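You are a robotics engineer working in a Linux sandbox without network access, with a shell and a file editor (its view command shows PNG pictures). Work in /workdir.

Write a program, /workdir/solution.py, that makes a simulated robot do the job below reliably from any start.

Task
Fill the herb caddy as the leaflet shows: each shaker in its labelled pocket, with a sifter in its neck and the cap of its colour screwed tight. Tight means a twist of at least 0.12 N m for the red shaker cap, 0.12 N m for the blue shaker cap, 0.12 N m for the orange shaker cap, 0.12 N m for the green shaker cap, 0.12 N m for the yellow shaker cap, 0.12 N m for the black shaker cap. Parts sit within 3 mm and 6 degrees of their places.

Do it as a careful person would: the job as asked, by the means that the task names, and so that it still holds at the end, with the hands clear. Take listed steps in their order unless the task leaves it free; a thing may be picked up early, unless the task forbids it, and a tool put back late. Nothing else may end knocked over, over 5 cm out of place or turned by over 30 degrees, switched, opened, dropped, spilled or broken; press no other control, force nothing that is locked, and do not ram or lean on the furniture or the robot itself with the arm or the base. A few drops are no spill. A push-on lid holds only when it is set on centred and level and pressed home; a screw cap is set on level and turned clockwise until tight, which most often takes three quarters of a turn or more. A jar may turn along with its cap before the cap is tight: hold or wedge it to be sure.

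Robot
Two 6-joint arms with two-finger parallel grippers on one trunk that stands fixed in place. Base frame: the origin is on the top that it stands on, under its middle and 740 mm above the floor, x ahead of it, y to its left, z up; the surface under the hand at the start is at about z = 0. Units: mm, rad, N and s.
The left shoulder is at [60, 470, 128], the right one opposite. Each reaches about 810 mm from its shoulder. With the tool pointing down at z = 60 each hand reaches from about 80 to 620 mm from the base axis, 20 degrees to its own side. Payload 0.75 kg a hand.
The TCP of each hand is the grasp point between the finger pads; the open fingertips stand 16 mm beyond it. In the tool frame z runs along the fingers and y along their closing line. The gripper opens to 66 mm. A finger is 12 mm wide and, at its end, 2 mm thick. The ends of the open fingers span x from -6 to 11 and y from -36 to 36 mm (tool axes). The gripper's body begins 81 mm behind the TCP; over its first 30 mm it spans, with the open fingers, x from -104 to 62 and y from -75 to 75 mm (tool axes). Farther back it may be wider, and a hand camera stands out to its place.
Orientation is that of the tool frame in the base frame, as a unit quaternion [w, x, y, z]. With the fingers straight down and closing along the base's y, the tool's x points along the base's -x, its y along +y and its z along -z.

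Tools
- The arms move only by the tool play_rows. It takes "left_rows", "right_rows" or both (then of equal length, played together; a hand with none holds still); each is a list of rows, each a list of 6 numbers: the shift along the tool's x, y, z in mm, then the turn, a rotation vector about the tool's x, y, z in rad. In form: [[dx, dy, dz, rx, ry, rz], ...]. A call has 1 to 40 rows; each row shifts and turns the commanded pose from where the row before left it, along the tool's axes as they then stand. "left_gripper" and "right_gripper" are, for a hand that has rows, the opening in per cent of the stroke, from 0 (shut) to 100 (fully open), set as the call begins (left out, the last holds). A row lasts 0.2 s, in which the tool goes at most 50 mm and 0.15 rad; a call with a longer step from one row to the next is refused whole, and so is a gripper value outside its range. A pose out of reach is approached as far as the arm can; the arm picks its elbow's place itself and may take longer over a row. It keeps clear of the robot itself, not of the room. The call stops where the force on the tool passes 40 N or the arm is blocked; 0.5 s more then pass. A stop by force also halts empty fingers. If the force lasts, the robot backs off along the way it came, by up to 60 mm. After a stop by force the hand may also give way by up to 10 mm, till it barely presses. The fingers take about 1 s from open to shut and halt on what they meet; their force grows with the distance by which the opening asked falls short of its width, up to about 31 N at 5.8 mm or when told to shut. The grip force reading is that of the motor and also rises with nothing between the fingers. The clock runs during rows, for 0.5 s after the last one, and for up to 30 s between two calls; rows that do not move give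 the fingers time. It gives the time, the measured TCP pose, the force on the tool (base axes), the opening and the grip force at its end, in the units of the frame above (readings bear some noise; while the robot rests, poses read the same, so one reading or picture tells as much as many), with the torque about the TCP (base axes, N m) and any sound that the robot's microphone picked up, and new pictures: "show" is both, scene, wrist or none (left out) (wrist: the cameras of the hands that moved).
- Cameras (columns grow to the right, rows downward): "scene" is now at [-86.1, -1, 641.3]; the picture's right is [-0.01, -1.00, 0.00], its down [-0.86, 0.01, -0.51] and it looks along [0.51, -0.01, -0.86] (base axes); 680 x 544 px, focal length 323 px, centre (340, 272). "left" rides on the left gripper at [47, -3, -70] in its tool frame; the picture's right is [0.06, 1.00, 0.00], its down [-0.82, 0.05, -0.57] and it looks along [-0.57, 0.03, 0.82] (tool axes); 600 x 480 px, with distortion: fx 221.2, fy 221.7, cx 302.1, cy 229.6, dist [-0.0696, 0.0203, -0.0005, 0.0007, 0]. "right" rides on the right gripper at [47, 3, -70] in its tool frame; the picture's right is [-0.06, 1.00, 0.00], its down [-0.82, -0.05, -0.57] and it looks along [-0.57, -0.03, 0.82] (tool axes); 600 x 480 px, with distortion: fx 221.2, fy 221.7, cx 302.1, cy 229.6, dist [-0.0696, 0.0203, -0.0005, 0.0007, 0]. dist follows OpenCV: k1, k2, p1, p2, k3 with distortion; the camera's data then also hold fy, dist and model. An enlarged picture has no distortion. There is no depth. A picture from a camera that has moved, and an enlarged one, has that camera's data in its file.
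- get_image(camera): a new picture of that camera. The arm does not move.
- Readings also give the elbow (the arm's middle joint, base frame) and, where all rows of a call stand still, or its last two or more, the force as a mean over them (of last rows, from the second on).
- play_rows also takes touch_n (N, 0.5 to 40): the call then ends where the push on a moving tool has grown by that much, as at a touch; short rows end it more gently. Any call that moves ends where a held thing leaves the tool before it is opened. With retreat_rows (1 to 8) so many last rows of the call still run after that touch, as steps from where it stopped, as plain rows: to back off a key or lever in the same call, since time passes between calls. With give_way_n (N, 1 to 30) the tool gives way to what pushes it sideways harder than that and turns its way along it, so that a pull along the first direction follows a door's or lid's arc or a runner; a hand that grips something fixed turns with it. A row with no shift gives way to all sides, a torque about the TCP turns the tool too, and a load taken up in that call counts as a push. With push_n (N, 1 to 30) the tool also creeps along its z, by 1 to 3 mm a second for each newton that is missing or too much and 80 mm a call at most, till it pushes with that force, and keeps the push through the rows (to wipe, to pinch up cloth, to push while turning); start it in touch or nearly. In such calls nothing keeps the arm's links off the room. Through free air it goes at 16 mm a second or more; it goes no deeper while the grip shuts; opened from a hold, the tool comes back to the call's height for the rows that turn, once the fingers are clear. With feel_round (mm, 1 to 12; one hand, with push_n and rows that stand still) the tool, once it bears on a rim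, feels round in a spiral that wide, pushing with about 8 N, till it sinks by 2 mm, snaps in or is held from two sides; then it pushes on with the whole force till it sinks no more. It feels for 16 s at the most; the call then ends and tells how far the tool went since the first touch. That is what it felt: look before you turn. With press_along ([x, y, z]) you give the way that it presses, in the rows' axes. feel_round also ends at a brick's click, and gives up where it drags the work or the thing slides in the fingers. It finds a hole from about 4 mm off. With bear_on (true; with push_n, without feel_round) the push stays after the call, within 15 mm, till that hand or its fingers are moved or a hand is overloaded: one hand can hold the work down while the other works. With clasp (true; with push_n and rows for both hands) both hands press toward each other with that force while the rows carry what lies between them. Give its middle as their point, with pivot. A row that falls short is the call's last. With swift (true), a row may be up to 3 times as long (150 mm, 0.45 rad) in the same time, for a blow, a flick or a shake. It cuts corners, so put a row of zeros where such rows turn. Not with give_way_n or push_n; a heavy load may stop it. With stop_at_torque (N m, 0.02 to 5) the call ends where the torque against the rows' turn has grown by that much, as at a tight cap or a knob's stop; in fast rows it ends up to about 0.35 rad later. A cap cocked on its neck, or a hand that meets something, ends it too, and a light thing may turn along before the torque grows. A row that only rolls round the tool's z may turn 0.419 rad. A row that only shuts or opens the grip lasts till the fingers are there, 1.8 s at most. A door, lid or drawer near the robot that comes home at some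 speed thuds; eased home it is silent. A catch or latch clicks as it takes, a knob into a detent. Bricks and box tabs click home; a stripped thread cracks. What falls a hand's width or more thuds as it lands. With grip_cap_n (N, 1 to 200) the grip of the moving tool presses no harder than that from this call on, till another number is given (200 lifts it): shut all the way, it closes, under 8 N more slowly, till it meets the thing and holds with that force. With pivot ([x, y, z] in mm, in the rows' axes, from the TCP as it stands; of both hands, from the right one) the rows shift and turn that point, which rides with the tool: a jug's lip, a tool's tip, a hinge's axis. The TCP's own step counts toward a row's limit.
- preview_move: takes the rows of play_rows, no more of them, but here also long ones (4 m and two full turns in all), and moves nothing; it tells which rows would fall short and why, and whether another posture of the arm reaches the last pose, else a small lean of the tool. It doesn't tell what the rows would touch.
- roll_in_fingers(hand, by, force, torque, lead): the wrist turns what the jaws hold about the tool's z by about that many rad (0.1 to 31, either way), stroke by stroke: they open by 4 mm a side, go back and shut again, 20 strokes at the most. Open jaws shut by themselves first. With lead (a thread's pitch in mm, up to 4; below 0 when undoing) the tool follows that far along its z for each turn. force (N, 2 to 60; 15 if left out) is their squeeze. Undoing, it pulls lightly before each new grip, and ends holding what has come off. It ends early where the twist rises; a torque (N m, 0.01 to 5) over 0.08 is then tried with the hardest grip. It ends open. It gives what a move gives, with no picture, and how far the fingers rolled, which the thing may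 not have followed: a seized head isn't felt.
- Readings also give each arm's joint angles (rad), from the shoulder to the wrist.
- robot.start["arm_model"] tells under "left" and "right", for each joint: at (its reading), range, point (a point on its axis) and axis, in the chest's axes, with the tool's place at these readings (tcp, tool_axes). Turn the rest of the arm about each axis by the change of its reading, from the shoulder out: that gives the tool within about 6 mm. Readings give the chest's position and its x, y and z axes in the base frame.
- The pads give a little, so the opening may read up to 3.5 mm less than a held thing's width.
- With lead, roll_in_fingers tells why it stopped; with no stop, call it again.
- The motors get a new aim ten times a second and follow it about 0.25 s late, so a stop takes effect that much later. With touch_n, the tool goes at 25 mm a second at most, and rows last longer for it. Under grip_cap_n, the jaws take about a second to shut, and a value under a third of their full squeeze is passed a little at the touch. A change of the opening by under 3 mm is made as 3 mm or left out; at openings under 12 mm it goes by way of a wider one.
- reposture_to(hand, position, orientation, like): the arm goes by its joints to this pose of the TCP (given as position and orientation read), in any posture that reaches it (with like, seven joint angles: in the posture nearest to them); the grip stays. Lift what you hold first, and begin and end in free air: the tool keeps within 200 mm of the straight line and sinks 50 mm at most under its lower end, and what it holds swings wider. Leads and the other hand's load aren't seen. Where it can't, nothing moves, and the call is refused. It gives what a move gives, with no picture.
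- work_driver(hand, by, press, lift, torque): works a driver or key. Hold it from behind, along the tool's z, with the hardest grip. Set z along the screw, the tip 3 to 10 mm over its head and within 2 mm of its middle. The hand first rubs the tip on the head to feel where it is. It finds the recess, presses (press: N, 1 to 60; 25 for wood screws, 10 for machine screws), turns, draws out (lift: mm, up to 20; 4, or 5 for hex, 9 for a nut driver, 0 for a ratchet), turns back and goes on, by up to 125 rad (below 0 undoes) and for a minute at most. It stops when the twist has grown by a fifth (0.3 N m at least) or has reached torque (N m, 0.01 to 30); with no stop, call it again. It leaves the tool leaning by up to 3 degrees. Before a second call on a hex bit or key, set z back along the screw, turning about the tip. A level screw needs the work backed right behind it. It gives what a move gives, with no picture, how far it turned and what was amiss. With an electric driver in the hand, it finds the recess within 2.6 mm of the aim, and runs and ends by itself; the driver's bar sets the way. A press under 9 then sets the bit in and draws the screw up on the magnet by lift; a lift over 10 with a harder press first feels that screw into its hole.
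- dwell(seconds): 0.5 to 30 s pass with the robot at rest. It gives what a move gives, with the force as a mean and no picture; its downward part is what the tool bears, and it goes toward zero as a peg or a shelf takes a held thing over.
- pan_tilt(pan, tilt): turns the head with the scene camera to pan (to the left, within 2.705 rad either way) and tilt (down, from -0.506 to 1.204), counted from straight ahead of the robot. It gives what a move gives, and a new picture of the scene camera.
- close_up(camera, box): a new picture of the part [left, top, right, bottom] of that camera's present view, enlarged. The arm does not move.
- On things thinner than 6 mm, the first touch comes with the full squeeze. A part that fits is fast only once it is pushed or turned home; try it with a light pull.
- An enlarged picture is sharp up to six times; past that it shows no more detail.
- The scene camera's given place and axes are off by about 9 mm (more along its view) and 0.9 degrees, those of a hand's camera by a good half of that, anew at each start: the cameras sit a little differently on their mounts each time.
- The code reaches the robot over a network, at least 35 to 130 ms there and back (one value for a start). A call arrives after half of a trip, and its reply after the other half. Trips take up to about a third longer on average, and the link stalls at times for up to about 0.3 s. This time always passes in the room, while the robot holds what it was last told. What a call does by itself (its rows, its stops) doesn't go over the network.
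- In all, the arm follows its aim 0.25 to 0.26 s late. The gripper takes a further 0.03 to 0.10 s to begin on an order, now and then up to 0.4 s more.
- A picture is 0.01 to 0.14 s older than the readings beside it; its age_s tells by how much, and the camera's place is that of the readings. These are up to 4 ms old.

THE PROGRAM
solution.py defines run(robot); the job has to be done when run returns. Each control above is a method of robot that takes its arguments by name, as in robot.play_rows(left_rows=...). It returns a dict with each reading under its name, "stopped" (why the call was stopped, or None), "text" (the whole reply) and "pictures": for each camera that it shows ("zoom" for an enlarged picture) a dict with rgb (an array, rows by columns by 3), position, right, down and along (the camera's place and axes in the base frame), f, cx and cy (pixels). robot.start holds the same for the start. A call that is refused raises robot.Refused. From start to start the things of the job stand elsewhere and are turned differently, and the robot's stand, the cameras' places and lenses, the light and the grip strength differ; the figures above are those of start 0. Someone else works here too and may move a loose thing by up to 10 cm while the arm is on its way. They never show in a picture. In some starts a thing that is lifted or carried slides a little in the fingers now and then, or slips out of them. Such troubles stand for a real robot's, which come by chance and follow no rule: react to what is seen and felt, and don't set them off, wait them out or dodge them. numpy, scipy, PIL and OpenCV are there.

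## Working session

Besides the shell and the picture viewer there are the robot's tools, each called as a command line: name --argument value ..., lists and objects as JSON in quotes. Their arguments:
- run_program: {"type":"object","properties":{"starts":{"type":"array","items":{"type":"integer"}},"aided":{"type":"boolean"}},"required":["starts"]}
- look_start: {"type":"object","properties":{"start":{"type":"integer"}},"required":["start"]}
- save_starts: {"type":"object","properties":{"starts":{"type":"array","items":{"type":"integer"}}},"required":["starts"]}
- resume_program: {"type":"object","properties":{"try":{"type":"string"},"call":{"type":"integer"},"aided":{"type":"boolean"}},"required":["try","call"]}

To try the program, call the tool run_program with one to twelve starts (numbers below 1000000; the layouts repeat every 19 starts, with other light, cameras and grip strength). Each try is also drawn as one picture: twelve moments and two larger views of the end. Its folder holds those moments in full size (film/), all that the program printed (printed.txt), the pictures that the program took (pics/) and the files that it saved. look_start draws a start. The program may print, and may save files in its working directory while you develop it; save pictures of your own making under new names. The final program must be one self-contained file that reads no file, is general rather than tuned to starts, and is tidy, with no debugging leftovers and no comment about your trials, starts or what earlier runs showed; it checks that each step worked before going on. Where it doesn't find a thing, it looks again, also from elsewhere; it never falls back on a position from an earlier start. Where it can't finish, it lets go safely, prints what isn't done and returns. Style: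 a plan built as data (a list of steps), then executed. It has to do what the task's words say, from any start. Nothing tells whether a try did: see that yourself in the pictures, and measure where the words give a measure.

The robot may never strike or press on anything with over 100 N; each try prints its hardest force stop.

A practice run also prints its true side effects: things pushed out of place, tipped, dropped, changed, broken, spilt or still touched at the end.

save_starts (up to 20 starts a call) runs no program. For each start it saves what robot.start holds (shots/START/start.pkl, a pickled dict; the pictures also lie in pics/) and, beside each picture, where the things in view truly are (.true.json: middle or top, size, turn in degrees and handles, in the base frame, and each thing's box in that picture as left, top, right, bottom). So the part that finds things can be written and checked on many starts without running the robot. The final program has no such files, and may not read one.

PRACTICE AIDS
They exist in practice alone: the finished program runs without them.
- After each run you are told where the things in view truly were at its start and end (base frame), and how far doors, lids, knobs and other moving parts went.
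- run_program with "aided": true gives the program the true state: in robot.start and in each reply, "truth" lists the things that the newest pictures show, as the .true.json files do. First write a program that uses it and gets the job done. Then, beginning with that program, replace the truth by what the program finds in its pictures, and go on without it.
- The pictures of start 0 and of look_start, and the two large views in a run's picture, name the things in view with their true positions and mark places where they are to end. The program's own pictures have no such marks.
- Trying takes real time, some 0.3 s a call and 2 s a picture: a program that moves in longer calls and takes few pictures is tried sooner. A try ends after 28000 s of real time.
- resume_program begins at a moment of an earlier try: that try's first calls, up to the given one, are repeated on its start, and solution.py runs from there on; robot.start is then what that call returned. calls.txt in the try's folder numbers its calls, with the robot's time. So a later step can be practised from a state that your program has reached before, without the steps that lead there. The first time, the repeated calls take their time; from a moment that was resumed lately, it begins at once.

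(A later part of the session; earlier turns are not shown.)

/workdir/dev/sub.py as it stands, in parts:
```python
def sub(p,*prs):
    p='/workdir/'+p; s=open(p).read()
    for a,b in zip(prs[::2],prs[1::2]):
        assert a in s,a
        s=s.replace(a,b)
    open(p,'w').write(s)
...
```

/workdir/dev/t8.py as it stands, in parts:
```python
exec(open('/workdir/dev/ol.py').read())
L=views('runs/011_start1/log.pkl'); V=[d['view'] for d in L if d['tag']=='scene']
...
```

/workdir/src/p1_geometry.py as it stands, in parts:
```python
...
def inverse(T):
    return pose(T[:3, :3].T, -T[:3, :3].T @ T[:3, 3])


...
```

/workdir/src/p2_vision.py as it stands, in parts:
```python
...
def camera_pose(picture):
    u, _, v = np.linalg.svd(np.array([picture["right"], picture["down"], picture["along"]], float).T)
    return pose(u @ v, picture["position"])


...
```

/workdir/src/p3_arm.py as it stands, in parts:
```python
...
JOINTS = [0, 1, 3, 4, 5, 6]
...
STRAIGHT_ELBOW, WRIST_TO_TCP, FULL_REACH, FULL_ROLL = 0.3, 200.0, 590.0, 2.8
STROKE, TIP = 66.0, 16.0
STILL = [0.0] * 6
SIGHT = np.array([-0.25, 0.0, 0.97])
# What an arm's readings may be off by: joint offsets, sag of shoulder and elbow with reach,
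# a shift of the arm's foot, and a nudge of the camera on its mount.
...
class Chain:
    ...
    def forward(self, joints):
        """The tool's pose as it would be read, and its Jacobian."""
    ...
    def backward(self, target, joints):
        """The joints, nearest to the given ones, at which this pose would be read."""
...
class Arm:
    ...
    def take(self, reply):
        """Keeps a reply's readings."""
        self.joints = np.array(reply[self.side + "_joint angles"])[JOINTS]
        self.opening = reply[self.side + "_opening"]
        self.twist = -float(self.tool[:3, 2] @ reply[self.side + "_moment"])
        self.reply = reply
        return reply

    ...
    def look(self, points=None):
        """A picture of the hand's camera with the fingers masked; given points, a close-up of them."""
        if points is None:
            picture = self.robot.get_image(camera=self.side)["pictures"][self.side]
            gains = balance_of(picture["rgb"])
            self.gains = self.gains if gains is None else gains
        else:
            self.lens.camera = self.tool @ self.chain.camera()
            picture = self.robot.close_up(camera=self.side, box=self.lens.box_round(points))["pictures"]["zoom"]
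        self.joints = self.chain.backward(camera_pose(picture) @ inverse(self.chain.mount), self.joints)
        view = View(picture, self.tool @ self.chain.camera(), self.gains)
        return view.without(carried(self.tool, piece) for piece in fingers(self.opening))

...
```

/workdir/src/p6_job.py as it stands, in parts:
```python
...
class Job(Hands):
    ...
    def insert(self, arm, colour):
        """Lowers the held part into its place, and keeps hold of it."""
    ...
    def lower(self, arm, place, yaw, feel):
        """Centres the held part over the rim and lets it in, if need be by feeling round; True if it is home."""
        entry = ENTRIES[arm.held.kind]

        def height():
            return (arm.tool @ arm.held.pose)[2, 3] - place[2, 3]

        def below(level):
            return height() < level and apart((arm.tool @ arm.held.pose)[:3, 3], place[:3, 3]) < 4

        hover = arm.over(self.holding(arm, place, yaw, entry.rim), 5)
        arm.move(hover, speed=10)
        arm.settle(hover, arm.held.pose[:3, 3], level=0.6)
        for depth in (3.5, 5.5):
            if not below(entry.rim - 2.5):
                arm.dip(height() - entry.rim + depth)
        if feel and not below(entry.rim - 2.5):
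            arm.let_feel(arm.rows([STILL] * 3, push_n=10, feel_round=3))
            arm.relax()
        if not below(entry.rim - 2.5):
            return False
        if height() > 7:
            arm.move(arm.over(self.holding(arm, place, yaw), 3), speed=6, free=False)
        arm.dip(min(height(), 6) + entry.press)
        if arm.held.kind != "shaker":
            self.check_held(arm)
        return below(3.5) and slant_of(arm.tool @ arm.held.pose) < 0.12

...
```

```bash
cd /workdir; cat src/p2_vision.py | sed -n 300,580p; cat dev/head.py; cat dev/full.py; cat dev/sum.sh; cat dev/build.sh; cat dev/sub.py
```

```text
    at = np.arange(side + 2, len(offsets) - side - 2)
    merit = (meeting(edge.inner, edge.outer, colours[:, at - side], colours[:, at + side])
             * clear[:, at - side] * clear[:, at + side]
             * (change[:, at] >= change[:, at - 1]) * (change[:, at] >= change[:, at + 1]))
    jump = np.linalg.norm(colours[:, at + side] - colours[:, at - side], axis=2)
    score = merit * np.minimum(jump, 50) * (1 - 0.5 * (offsets[at] / (span + step)) ** 2)
    best, rows = score.argmax(1), np.arange(len(points))
    peak = at[best][:, None] + np.arange(-2, 3)
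    weight = change[rows[:, None], peak] ** 2 + 1e-6
    offset = np.sum(weight * offsets[peak], 1) / weight.sum(1)
    found = (merit[rows, best] > 0.25) & (jump[rows, best] > 10)
    middle = len(offsets) // 2
    visible = clear[:, middle - side] & clear[:, middle + side]
    return here + offset[:, None] * normal, normal, found, visible, np.full(len(points), scale)


def fit_outline(view, kind, colour, guess, doubt, reaches):
    """Fits a thing's pose to its edges, looking for them ever nearer to where they are expected.

    doubt gives how far the pose may lie from the guess, as a nudge in the thing's own frame.
    """
    T, prior = guess, np.diag(1 / np.asarray(doubt, float) ** 2)
    for reach in reaches:
        edges = KINDS[kind].outline(carried(inverse(T), view.camera[:3, 3]), colour)
        traces = [(edge.points,) + trace(view, T, edge, reach) for edge in edges if len(edge.points)]
        points, target, normal, found, visible, scale = (np.concatenate(part) for part in zip(*traces))
        if found.sum() < 8:
            return Fit(guess, 0.0, 0, np.zeros((6, 6)))

        def misses(at):
            return np.sum((target - view.pixels(carried(at, points))) * normal, 1)

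        for _ in range(3):
            miss = misses(T)
            steps = np.diag([0.02] * 3 + [0.0004] * 3)
            slope = np.stack([(miss - misses(T @ nudge(step))) / step.sum() for step in steps], 1)
            noise = np.maximum(0.4, 0.12 * scale)
            spread = max(1.0, 1.2 * np.median(np.abs(miss / noise)[found]))
            weight = found / (1 + (miss / noise / spread / 2.5) ** 2) ** 2 / (noise * spread) ** 2
            weight *= min(1.0, 40 / found.sum())
            firmness = slope.T @ (slope * weight[:, None])
            pull = prior @ nudge_of(inverse(guess) @ T)
            T = T @ nudge(np.linalg.solve(firmness + prior, slope.T @ (weight * miss) - pull))
    good = found & (np.abs(misses(T)) < np.maximum(0.9, 0.45 * scale))
    return Fit(T, good.sum() / max(visible.sum(), good.sum(), 1), int(good.sum()), firmness)


# ------------------------------------------------------------------ finding things

def peaks(score, places, least, spacing, most):
    """The indices of the best scores that lie at least `spacing` apart."""
    order = np.argsort(-score, axis=None)[:4000]
    order = order[score.ravel()[order] > least]
    flat, chosen = places.reshape(-1, places.shape[-1]), []
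    while len(order) and len(chosen) < most:
        chosen.append(order[0])
        order = order[np.hypot(*(flat[order, :2] - flat[order[0], :2]).T) > spacing]
    return chosen


def spot_caddy(view, colour, low, high, foot):
    """Rough poses of the caddy: where labels of the right colours lie in bare wood."""
    cell, border = 2, 70
    places = grid(np.arange(low[0] - cell * border, high[0] + cell * border, cell),
                  np.arange(low[1] - cell * border, high[1] + cell * border, cell))
    maps = {kind: cv2.blur(view.share(kind, at_height(places, foot + CADDY_TOP)), (3, 3)) for kind in (*POCKETS, "wood")}
    inner = places[border:-border, border:-border]

    def layer(kind, offset):
        i, j = border + np.round(offset / cell).astype(int)
        return maps[kind][i:i + inner.shape[0], j:j + inner.shape[1]]

    yaws = np.radians(np.arange(0, 360, 4))
    scores = []
    for yaw in yaws:
        rotation, score = turn(yaw * UP)[:2, :2], 0
        for name, pocket in POCKETS.items():
            for x in (-22, 0, 22):
                middle = pocket + LABEL_SHIFT + [x, 0]
                ink = sum(layer(name, rotation @ (middle + [0, y])) for y in (-5, 5))
                wood = np.minimum(*(layer("wood", rotation @ (middle + [0, y])) for y in (-11, 11)))
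                score = score + ink * (0.2 + wood)
        scores.append(score)
    best, score = np.argmax(scores, 0), np.max(scores, 0)
    return [standing(at_height(inner.reshape(-1, 2)[i], foot), yaws[best.ravel()[i]])
            for i in peaks(score, inner, max(2.0, 0.6 * score.max()), 30, 3)]


def spot_shaker(view, colour, low, high, foot):
    """Rough poses of a shaker: where its band shows on the faces that are turned to the camera."""
    places = at_height(grid(np.arange(low[0], high[0], 3), np.arange(low[1], high[1], 3)).reshape(-1, 2), foot)
    way = view.camera[:3, 3] - places
    front = places + SHAKER_HALF * heading(np.arctan2(way[:, 1], way[:, 0]))
    places = places[sum(view.share(colour, front + z * UP) for z in (BAND[0] + 4, BAND[1] - 4)) > 1]
    if not len(places):
        return []
    yaws = np.radians(np.arange(0, 90, 10))
    points, out = (part[::2] for part in rounded_square(SHAKER_HALF, SHAKER_CORNER, 0))
    herbs = 0.5 if colour == "black" else -1
    layers = ((BAND[0] - 4, herbs), (BAND[0] + 3, 1), (BAND[1] - 3, 1), (BAND[1] + 5, herbs))
    scores = []
    for yaw in yaws:
        wall, normal = (part @ turn(yaw * UP).T for part in (points, out))
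        wall = places[:, None] + wall
        way = view.camera[:3, 3] - wall - np.mean(BAND) * UP
        slant = np.sum(way * normal, 2) / np.linalg.norm(way, axis=2)
        front, behind = ramp(slant, 0.05, 0.4), slant < 0.1
        band = sum(weight * view.share(colour, wall + z * UP) for z, weight in layers)
        beyond = 1 - view.share("not " + colour, wall + 4 * normal + BAND[1] * UP)
        scores.append(np.sum(band * front, 1) / (front.sum(1) + 1) / (2 + max(2 * herbs, 0))
                      - np.sum(beyond * behind, 1) / (behind.sum(1) + 1))
    best, score = np.argmax(scores, 0), np.max(scores, 0)
    return [standing(places[i], yaws[best[i]] + twist) for i in peaks(score, places, 0.2, 6, 8) for twist in (0, np.pi / 4)]


def spot_sifter(view, colour, low, high, foot):
    """Rough poses of sifters: where the pattern of holes shows in white."""
    cell, half = 0.7, 17
    places = grid(np.arange(low[0] - 12, high[0] + 12, cell), np.arange(low[1] - 12, high[1] + 12, cell))
    points = at_height(places, foot + SIFTER_TOP)
    rgb = cv2.GaussianBlur(view.sample(view.pixels(points)), (0, 0), 0.6)
    plate = cv2.medianBlur(np.clip(0.8 * rgb, 0, 255).astype(np.uint8), 13)
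    spots = np.minimum(np.linalg.norm(0.8 * rgb - plate, axis=2), 40).astype(np.float32)
    patch = grid(*[cell * np.arange(-half, half + 1)] * 2)
    yaws = np.radians(np.arange(0, 60, 7.5))
    scores = []
    for yaw in yaws:
        holes = np.vstack([np.zeros(3), HOLE_RING * heading(yaw + np.arange(6) * np.pi / 3)])[:, :2]
        pattern = 1 - ramp(np.linalg.norm(patch[:, :, None] - holes, axis=3).min(2), 1.3, 3.0)
        scores.append(cv2.matchTemplate(spots, pattern.astype(np.float32), cv2.TM_CCOEFF_NORMED))
    inner = np.s_[half:-half, half:-half]
    white = cv2.blur(view.share("white", points), (2 * half, 2 * half))[inner]
    best, score = np.argmax(scores, 0), np.max(scores, 0) * ramp(white, 0.3, 0.55)
    return [standing(at_height(places[inner].reshape(-1, 2)[i], foot), yaws[best.ravel()[i]])
            for i in peaks(score, places[inner], 0.5, 25, 12)]


def spot_cap(view, colour, low, high, foot):
    """Rough poses of a cap: where a disc of its colour ends on the side away from the camera."""
    places = at_height(grid(np.arange(low[0], high[0], 2), np.arange(low[1], high[1], 2)).reshape(-1, 2), foot)
    places = places[view.share(colour, places + CAP_TOP * UP) > 0.5]
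    if not len(places):
        return []
    disc = np.vstack([circle(18, CAP_TOP, 16)[0], circle(9, CAP_TOP, 6)[0]])
    away = places - view.camera[:3, 3]
    beyond = 26 * heading(np.arctan2(away[:, 1], away[:, 0])[:, None] + np.radians(np.arange(-100, 101, 20)))
    score = (view.share(colour, places[:, None] + disc).mean(1)
             - view.share(colour, places[:, None] + beyond + CAP_TOP * UP).mean(1))
    return [standing(places[i]) for i in peaks(score, places, 0.5, 25, 4)]


SPOTTERS = {"caddy": spot_caddy, "shaker": spot_shaker, "sifter": spot_sifter, "cap": spot_cap}
LEAST_SEEN = {"caddy": 0.45, "shaker": 0.48, "sifter": 0.6, "cap": 0.45}
CLEARLY_SEEN = {"shaker": 0.62, "sifter": 0.85, "cap": 0.8}
# A thing that slants by more than this has fallen over.
LEANING = 0.45


def find(view, kind, colour, low, high, doubt, foot=2.0, guess=None):
    """Fits of the things of this kind that stand between two corners, the clearest first.

    A guess is tried as well, and gives the height and the tilt that the fits are drawn to.
    """
    reaches = (1.5, 1.2, 1, 0.8) if kind == "sifter" else (5, 4, 3, 2, 1.2, 0.8)
    roughs = [] if guess is not None and slant_of(guess) > LEANING else SPOTTERS[kind](view, colour, low, high, foot)
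    if guess is not None:
        roughs = [guess] + [like(guess, rough, KINDS[kind].symmetry) for rough in roughs]
    fits = [fit_outline(view, kind, colour, rough, doubt, reaches) for rough in roughs]
    return sorted((fit for fit in fits if fit.seen >= LEAST_SEEN[kind] and fit.count >= 20), key=clarity, reverse=True)


def clarity(fit):
    return fit.seen * np.sqrt(fit.count)


def backing(fit):
    return fit.seen * fit.count


def like(guess, rough, symmetry):
    """The guess, moved to a rough place and turned to the nearest match of its heading."""
    twist = wrapped(yaw_of(rough) - yaw_of(guess), symmetry) if symmetry else 0.0
    return pose(guess[:3, :3] @ turn(twist * UP), at_height(rough[:3, 3], guess[2, 3]))


def find_near(view, kind, colour, guess, within, doubt):
    """The clearest fit of a thing that is thought to be within some mm of a pose, or None."""
    place = guess[:3, 3]
    fits = find(view, kind, colour, place[:2] - within, place[:2] + within, doubt, place[2], guess)
    return fits[0] if fits else None


# ------------------------------------------------------------------ things that have fallen over

SLANTS = {"shaker": (20, 45, 70, 90, 110), "sifter": (25, 55, 90, 125, 155, 180), "cap": (25, 55, 90, 125, 155, 180)}


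def middle_of(kind, T):
    return carried(T, KINDS[kind].top / 2 * UP)


def bottom_of(kind, T):
    return carried(T, body_of(kind))[:, 2].min()


def resting(kind, rotation, place, floor):
    """The pose of a thing, so turned, with its middle over a place and its lowest point on a floor."""
    T = pose(rotation)
    return pose(rotation, at_height(place - middle_of(kind, T), floor - bottom_of(kind, T)))


def agreement(view, kind, colour, T, shifts):
    """How well the picture shows a thing's outline at this pose, for each of some shifts."""
    scores = []
    for edge in KINDS[kind].outline(carried(inverse(T), view.camera[:3, 3]), colour):
        within, beyond = (view.pixels(carried(T, edge.points + side * edge.out) + shifts[:, None]) for side in (-2, 2))
        if len(edge.points):
            within, beyond, clear = view.sample(within), view.sample(beyond), view.sample(within, view.clear)
            jump = ramp(np.linalg.norm(within - beyond, axis=2), 10, 40)
            scores.append(clear * jump * meeting(edge.inner, edge.outer, within, beyond))
    return np.hstack(scores).mean(1)


def likeliest(view, kind, colour, roughs, within, step, count):
    """The rough poses that agree best with the picture, each at its best level shift."""
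    shifts = at_height(grid(*[np.arange(-within, within + 0.1, step)] * 2).reshape(-1, 2), 0)
    scores = np.array([agreement(view, kind, colour, T, shifts) for T in roughs])
    return [shifted(roughs[k], shifts[scores[k].argmax()]) for k in np.argsort(-scores.max(1))[:count]]


def find_tipped(view, kind, colour, guess, within, doubt):
    """As find_near; but where that is not clear, it tries shifts of the guess, then also tips a disc to each side."""
    tips = np.vstack([slant * heading(np.arange(8) * np.pi / 4) for slant in (0.17, 0.34, 0.51)])
    tipped = [guess @ about(KINDS[kind].top / 2 * UP, turn(tip)) for tip in tips]
    best = find_near(view, kind, colour, guess, within, doubt)
    for roughs, leeway in [([guess], doubt), (tipped, (3, 3, 3, 0.1, 0.1, 0.15))][:1 if kind == "shaker" else 2]:
        if best is None or best.seen < CLEARLY_SEEN[kind]:
            fit = max((fit_outline(view, kind, colour, rough, leeway, (2.5, 2, 1.5, 1.2, 1, 0.8))
                       for rough in likeliest(view, kind, colour, roughs, within, min(within / 6, 2), 8)), key=backing)
            if fit.seen >= CLEARLY_SEEN[kind] and backing(fit) > (20 if best is None else 1.1 * backing(best)):
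                best = fit
    return best


def right_way_round(view, T):
    """A lying shaker's pose, or that pose turned end for end: its herbs reach on from the band to its foot."""
    front = heading(bearing(carried(inverse(T), view.camera[:3, 3])))

    def colours(offsets):
        spots = grid(np.arange(-12, 13, 2), np.mean(BAND) + np.asarray(offsets)).reshape(-1, 2)
        points = carried(T, 16 * front + spots[:, :1] * np.cross(UP, front) + spots[:, 1:] * UP)
        return np.log(view.sample(view.pixels(points)) + 10)

    def herb_share(side):
        change = colours(side * np.arange(26, 34)) - np.median(colours([-18, -16, 16, 18]), 0)
        return np.mean(ramp(-np.linalg.norm(3 * change - 2 * change.mean(1, keepdims=True), axis=1), -0.4, -0.1))

    return T if herb_share(-1) > herb_share(1) else T @ about(np.mean(BAND) * UP, turn([np.pi, 0, 0]))


def find_fallen(view, kind, colour, low, high, doubt, foot=2.0):
    """Fits of things of this kind that lie or lean between two corners, the best backed first."""
    places = at_height(grid(np.arange(low[0], high[0], 3), np.arange(low[1], high[1], 3)), foot + KINDS[kind].top / 2)
    blots = cv2.blur(view.share(colour or "white", places), (9, 9))
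    if kind == "sifter":
        grey = np.log(view.sample(view.pixels(places)).mean(-1) + 10)
        blots *= ramp(cv2.blur(np.abs(cv2.Laplacian(grey, -1)), (7, 7)), 0.0, 0.4)
    fits = []
    for i in peaks(blots, places, 0.3, 25, 8):
        for slant in np.radians(SLANTS[kind]):
            roughs = [resting(kind, turn(yaw * UP) @ turn([0, slant, 0]), places.reshape(-1, 3)[i], foot)
                      for yaw in np.radians(np.arange(0, 360 if np.sin(slant) > 0.1 else 60, 15))]
            for rough in likeliest(view, kind, colour, roughs, 15, 2.5, 3):
                T = fit_outline(view, kind, colour, rough, doubt, (3, 2.5, 2)).pose
                T = right_way_round(view, T) if kind == "shaker" and slant_of(T) > 0.9 else T
                fits.append(fit_outline(view, kind, colour, T, doubt, (2, 1.5, 1.2, 0.8)))
    return sorted((fit for fit in fits if fit.seen >= 0.58 and fit.count >= 40), key=backing, reverse=True)
# ---- dev only
import sys, pickle, time as _time
np.set_printoptions(precision=1, suppress=True, linewidth=200)
class Rec:
    def __init__(s, robot):
        s._r=robot; s.start=robot.start; s.Refused=robot.Refused; s.n=0; s.truth=robot.start.get('truth'); s.t=0; s.log=open('moves.txt','w',buffering=1); s.jl=open('joints.pkl','wb')
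    def __getattr__(s,name):
        f=getattr(s._r,name)
        def g(**k):
            if s.n>1800: raise SystemExit('call cap')
            r=f(**k); s.n+=1
            if name in('get_image','close_up') and k['camera']!='scene' and s.n<40:
                print('keys',[a for a in r if 'joint' in a],file=s.log)
            if r.get('truth'):
                s.truth=r['truth']
            s.t=r.get('time',s.t)
            side=k.get('hand') or ('left' if 'left_rows' in k else 'right' if 'right_rows' in k else None)
            if side and name!='preview_move':
                rows=k.get(side+'_rows',[]); o={a:b for a,b in k.items() if not a.endswith('_rows') and a not in('hand','position','orientation','like')}
                snd=[(a,b) for a,b in r.items() if 'sound' in a or 'heard' in a]
                print(s.n,s.t,name[:4],side,len(rows),o,r[side+'_position'],'q7',r[side+'_joint angles'][6],'F',r[side+'_wrist_force'],'Mz',r[side+'_moment'][2],'op',r[side+'_opening'],r[side+'_grasp_force'],r['stopped'] or '',snd or '',file=s.log)
                if 'feel_round' in k: print('    FEEL',s.n,[l for l in r['text'].split('\n') if 'touch' in l or 'felt' in l][:1])
                if r['stopped'] and 'stop_at_torque' not in k or snd: print('    !!',s.n,r['stopped'],snd)
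            return r
        return g
def tr(robot,name): return [t for t in (robot.truth or []) if name in t['name']]
def deg(a): return np.round(np.degrees(a),2)
def ps(T): return '%s y%.1f t%.1f'%(T[:3,3],np.degrees(yaw_of(T)),np.degrees(tilt_of(T)))
def err(a,T): return np.round(way_between(T,a.tool)*[1,1,1,57.3,57.3,57.3],1)
def dump_state(b,name,step=None):
    robot=ROBOT
    d={k:v for k,v in b.__dict__.items() if k not in('robot','arms','loose','overview')}; d['mistaken']=[tuple(t) for t in d['mistaken']]; d['bumps']=[tuple(t) for t in d['bumps']]
    d=dict(own=d,step=step,call=robot.n+robot.base,start={k:v for k,v in robot.start0.items() if k!='truth'},loose=[tuple(t) for t in b.loose],overview=b.overview and {**b.overview.__dict__,'maps':{},'image':b.overview.image.astype('f2')},
           arms=[dict(errors=a.chain.errors,aim=a.aim,lag=a.lag,lost=a.lost,held=a.held and tuple(a.held),gains=a.gains,joints=a.joints,opening=a.opening) for a in b.arms])
    pickle.dump(d,open(name+'.pkl','wb'))
def load_state(robot,path):
    d=pickle.load(open(path,'rb')); robot.start=robot.start0=d['start']; b=Job(robot); robot.base=d.get('call',0)
    b.__dict__.update(d.get('own') or {k:d[k] for k in('levelling','caddy','seated')}); b.loose=[Thing(*t) for t in d['loose']]; b.mistaken=[Thing(*t) for t in b.mistaken]; b.bumps=[Post(*t) for t in b.bumps]
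    b.overview=View.__new__(View); b.overview.__dict__.update(d['overview']); b.overview.image=b.overview.image.astype('f4')
    for a,x in zip(b.arms,d['arms']):
        a.chain.errors=x.pop('errors'); h=x.pop('held'); a.__dict__.update(x); a.held=h and Thing(*h)
    return b,d.get('step')
def _save_fit(view,kind,colour,guess,within,doubt,f):
    pickle.dump(dict(kind=kind,colour=colour,guess=guess,within=within,doubt=doubt,fit=f and tuple(f),view={**view.__dict__,'maps':{},'image':view.image.clip(0,255).astype('u1'),'clear':view.clear.astype('u1')}),open('fit_%04d_%s.pkl'%(ROBOT.n,kind),'wb'))
def _wrap():
    global find_near,find_tipped
    inner=find_near; inner2=find_tipped; last=[None]
    def find_tipped(view,kind,colour,guess,within,doubt):
        f=inner2(view,kind,colour,guess,within,doubt)
        if f is not last[0]: print('        tipped','%s s%.2f n%d'%(way_between(guess,f.pose)*[1,1,1,57.3,57.3,57.3],f.seen,f.count))
        return f
    def find_near(view,kind,colour,guess,within,doubt):
        f=last[0]=inner(view,kind,colour,guess,within,doubt)
        if kind!='caddy' or f is None:
            print('      see',kind,colour,'w%d'%within,'NONE' if f is None else '%s s%.2f n%d'%(way_between(guess,f.pose)*[1,1,1,57.3,57.3,57.3],f.seen,f.count),'#%d'%ROBOT.n)
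            if f is None or f.seen<.62 or np.linalg.norm(way_between(guess,f.pose)[:3])>(3 if within<10 else 12): _save_fit(view,kind,colour,guess,within,doubt,f)
        return f
    def trace_(cls,name,after=None):
        fn=getattr(cls,name)
        def w(self,*a,**k):
            n=ROBOT.n; old=copy.copy(self.__dict__); r=fn(self,*a,**k)
            print('   ',name,after(self,old,r,*a) if after else '','#%d-%d'%(n,ROBOT.n)); return r
        setattr(cls,name,w)
    trace_(Bench,'check_caddy',lambda s,o,r,a:way_between(o['caddy'],s.caddy)[[0,1,2,5]]*[1,1,1,57.3])
    trace_(Bench,'seek_caddy',lambda s,o,r,a:ps(s.caddy))
    trace_(Bench,'check_held',lambda s,o,r,a:ps(a.held.pose)+' p%.0f'%np.degrees(pitch_of(a.held.pose)))
    trace_(Bench,'search',lambda s,o,r:s.missing())
    trace_(Bench,'survey',lambda s,o,r:(s.missing(),[(t.kind,t.colour,str(place_of(t)),round(np.degrees(slant_of(t.pose)))) for t in s.loose if slant_of(t.pose)>.04]))
    trace_(Bench,'examine',lambda s,o,r,a,t:(str(place_of(r[0])),'slant %.0f'%np.degrees(slant_of(r[0].pose))))
    trace_(Hands,'turning_place',lambda s,o,r,a:r)
    trace_(Hands,'touch_down',lambda s,o,r,a,t:(str(place_of(r)),'slant %.0f'%np.degrees(slant_of(r.pose)),'pitch %.0f'%np.degrees(pitch_of(a.held.pose)),str(err(a,t))))
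    trace_(Hands,'pick',lambda s,o,r,a,t:(a.side,t.kind,t.colour,ps(t.pose),a.opening))
    trace_(Hands,'set_down',lambda s,o,r,*a:ps(r.pose))
    trace_(Job,'best_slide',lambda s,o,r:(r,s.reach_to(np.array([s.pocket(c)[:3,3] for c in POCKETS])).max(),s.reach_to(np.array([s.pocket(c)[:3,3]+r for c in POCKETS])).max()))
    trace_(Job,'lower',lambda s,o,r,a,p,y:(r,str(way_between(p,a.tool@a.held.pose)[:5]*[1,1,1,57,57]),'r%.0f'%a.chain.radius(p[:3,3])))
    trace_(Arm,'dip',lambda s,o,r,d:('%.1f'%d,str((s.tool-s.chain.true_pose(o['joints']))[:3,3]),s.reply[s.side+'_wrist_force']))
    trace_(Job,'twist',lambda s,o,r,a,c:('TIGHT' if c in s.tight else 'loose','%.2f'%a.wrist))
    trace_(Job,'confirm',lambda s,o,r,a,k,c:ps(inverse(s.pocket(c))@r))
_wrap()
def _wrap2():
    inner=Arm.rows
    def rows(self,rows,opening=None,**o):
        before=self.joints.copy(); r=inner(self,rows,opening,**o); s=self.side
        pickle.dump(dict(n=ROBOT.n,side=s,aim=self.aim.copy(),before=before,joints=self.joints.copy(),lag=self.lag.copy(),lost=self.lost,held=self.held and self.held.kind,rows=len(rows),o=o,stopped=r['stopped'],
            F=r[s+'_wrist_force'],M=r[s+'_moment'],J=self.chain.forward(self.joints)[1],T=self.chain.forward(self.joints)[0],raw=np.array(r[s+'_joint angles'])[JOINTS],read=read_pose(r,s),Traw=self.chain.forward(np.array(r[s+'_joint angles'])[JOINTS])[0],elbow=r[s+'_elbow']),ROBOT.jl); ROBOT.jl.flush()
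        return r
    Arm.rows=rows
_wrap2()
def begin(robot):
    global ROBOT
    ROBOT=Rec(robot); ROBOT.start0=ROBOT.start; ROBOT.base=0; sys.stdout=open('out.txt','w',buffering=1); return ROBOT
def go(job,first=0,last=99):
    t0=_time.time()
    for i,step in list(enumerate(PLAN))[first:last]:
        print('STEP',i,step.words,'call',ROBOT.n+ROBOT.base,'t',ROBOT.t,'real %.0f'%(_time.time()-t0))
        if i: dump_state(job,'state_%02d'%i,i)
        if not carry_out(job,step):
            print('FAILED',step.words); carry_out(job,PLAN[-1]); return
        if i==0: print('  caddy',ps(job.caddy),'loose',len(job.loose))
    dump_state(job,'state_end',i+1); print('DONE call',ROBOT.n+ROBOT.base,'t',ROBOT.t,'real %.0f'%(_time.time()-t0))
def run(robot):
    robot=begin(robot); go(Job(robot))
#!/bin/bash
# short account of each try of a run
for d in /workdir/runs/$1_*; do echo "== ${d##*/}"; grep -v '^    \|^STEP\|^  caddy' $d/out.txt | cut -c1-170 | uniq -c | sed 's/^ *1 //' ; grep '!!' $d/out.txt | cut -c1-${2:-130} | head -12; done
#!/bin/bash
cd /workdir
python3 - "$@" <<'P'
import sys,glob
parts=[open(f).read().strip('\n') for f in sorted(glob.glob('src/p*.py'))]
if len(sys.argv)>1: parts+=[open('dev/head.py').read()]+[open(f).read() for f in sys.argv[1:]]
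open('solution.py','w').write('\n\n\n'.join(parts)+'\n')
P
python3 -m py_compile solution.py && wc -l solution.py
def sub(p,*prs):
    p='/workdir/'+p; s=open(p).read()
    for a,b in zip(prs[::2],prs[1::2]):
        assert a in s,a
        s=s.replace(a,b)
    open(p,'w').write(s)
def between(p,a,b,new):
    p='/workdir/'+p; s=open(p).read(); i=s.index(a); j=s.index(b,i) if b else len(s)
    open(p,'w').write(s[:i]+new+s[j:])
```

```bash
cd /workdir; ls runs | tail -12; grep keys runs/038_start102/moves.txt | head -3; cat > /tmp/q1.py <<'P'
import pickle,glob,numpy as np
np.set_printoptions(precision=2,suppress=True,linewidth=200)
def load(p):
    f=open(p,'rb'); o=[]
    while True:
        try:o.append(pickle.load(f))
        except Exception: return o
for d in sorted(glob.glob('/workdir/runs/03[89]_*')):
    L=[x for x in load(d+'/joints.pkl') if 'read' in x]
    for s in('left','right'):
        e=np.array([x['read'][:3,3]-x['Traw'][:3,3] for x in L if x['side']==s])
        if len(e): print(d[-12:],s,len(e),e.mean(0),e.std(0),np.abs(e-e.mean(0)).max(0))
P
python3 /tmp/q1.py
```

```text
035_start102
036_start102
037_start102
038_start102
038_start104
038_start105
038_start106
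038_start108
038_start109
038_start111
038_start112
039_start112
keys []
keys []
keys []
038_start102 left 356 [ 0.09 -0.07  0.05] [0.28 0.22 0.36] [0.97 0.7  0.97]
038_start102 right 269 [ 0.1  -0.11 -0.03] [0.31 0.29 0.31] [0.91 0.69 0.92]
038_start104 left 485 [-0.05 -0.11 -0.16] [0.3  0.25 0.32] [0.88 0.83 0.88]
038_start104 right 167 [-0.19 -0.1  -0.13] [0.31 0.27 0.31] [0.8  0.83 0.87]
038_start105 left 303 [ 0.27 -0.23  0.03] [0.32 0.26 0.33] [0.86 0.84 0.99]
038_start105 right 294 [ 0.26 -0.27 -0.02] [0.31 0.25 0.33] [0.76 0.8  1.01]
038_start106 left 291 [0.16 0.03 0.01] [0.28 0.25 0.34] [0.76 0.68 0.95]
038_start106 right 301 [ 0.12 -0.01 -0.01] [0.29 0.26 0.34] [0.83 0.78 0.98]
038_start108 left 383 [-0.03 -0.13  0.02] [0.28 0.27 0.36] [0.79 0.88 1.05]
038_start108 right 274 [-0.03 -0.18 -0.03] [0.27 0.25 0.33] [0.84 0.67 1.  ]
038_start109 left 303 [ 0.13 -0.21 -0.09] [0.29 0.24 0.33] [0.9  0.71 0.86]
038_start109 right 360 [ 0.06 -0.26 -0.09] [0.29 0.25 0.35] [0.74 0.66 1.01]
038_start111 left 416 [-0.08 -0.03 -0.05] [0.28 0.23 0.36] [0.85 0.67 0.93]
038_start111 right 204 [-0.09 -0.03 -0.22] [0.28 0.24 0.33] [0.95 0.78 0.96]
038_start112 left 225 [-0.15 -0.11 -0.13] [0.29 0.26 0.33] [0.74 0.83 0.9 ]
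038_start112 right 566 [-0.14 -0.18 -0.12] [0.3  0.25 0.34] [0.91 0.78 1.08]
039_start112 left 13 [ 0.04 -0.12  0.09] [0.35 0.28 0.29] [0.73 0.64 0.41]
039_start112 right 86 [-0.13 -0.28 -0.22] [0.32 0.2  0.34] [0.8  0.66 1.01]
```

```bash
cd /workdir; cp -r src /tmp/src_ctx_e; cat > /tmp/ed.py <<'P'
import sys; sys.path.insert(0,'/workdir/dev')
from sub import *
sub('src/p3_arm.py',
'''        """Keeps a reply's readings."""
        self.joints = np.array(reply[self.side + "_joint angles"])[JOINTS]
''','''        """Keeps a reply's readings; the TCP's place, which is read more finely, refines the joints."""
        joints = np.array(reply[self.side + "_joint angles"])[JOINTS]
        T, jacobian = self.chain.forward(joints)
        slope, miss = jacobian[:3], reply[self.side + "_position"] - T[:3, 3]
        self.joints = joints + slope.T @ np.linalg.solve(slope @ slope.T + FINENESS ** 2 * np.eye(3), miss)
''',
'''        self.joints = self.chain.backward(camera_pose(picture) @ inverse(self.chain.mount), self.joints)
''','',
'''STROKE, TIP = 66.0, 16.0
''','''STROKE, TIP = 66.0, 16.0
# The noise of a read place over that of a read joint, in mm per rad.
FINENESS = 250.0
''')
sub('src/p6_job.py',
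'''place[:3, 3]) < 4

''','''place[:3, 3]) < 6

''',
'''for depth in (3.5, 5.5):''','''for depth in (3.5, 5.5, 8)[:2 + (arm.held.kind == "shaker")]:''')
P
python3 /tmp/ed.py; dev/build.sh dev/full.py
```

```text
2097 solution.py
```

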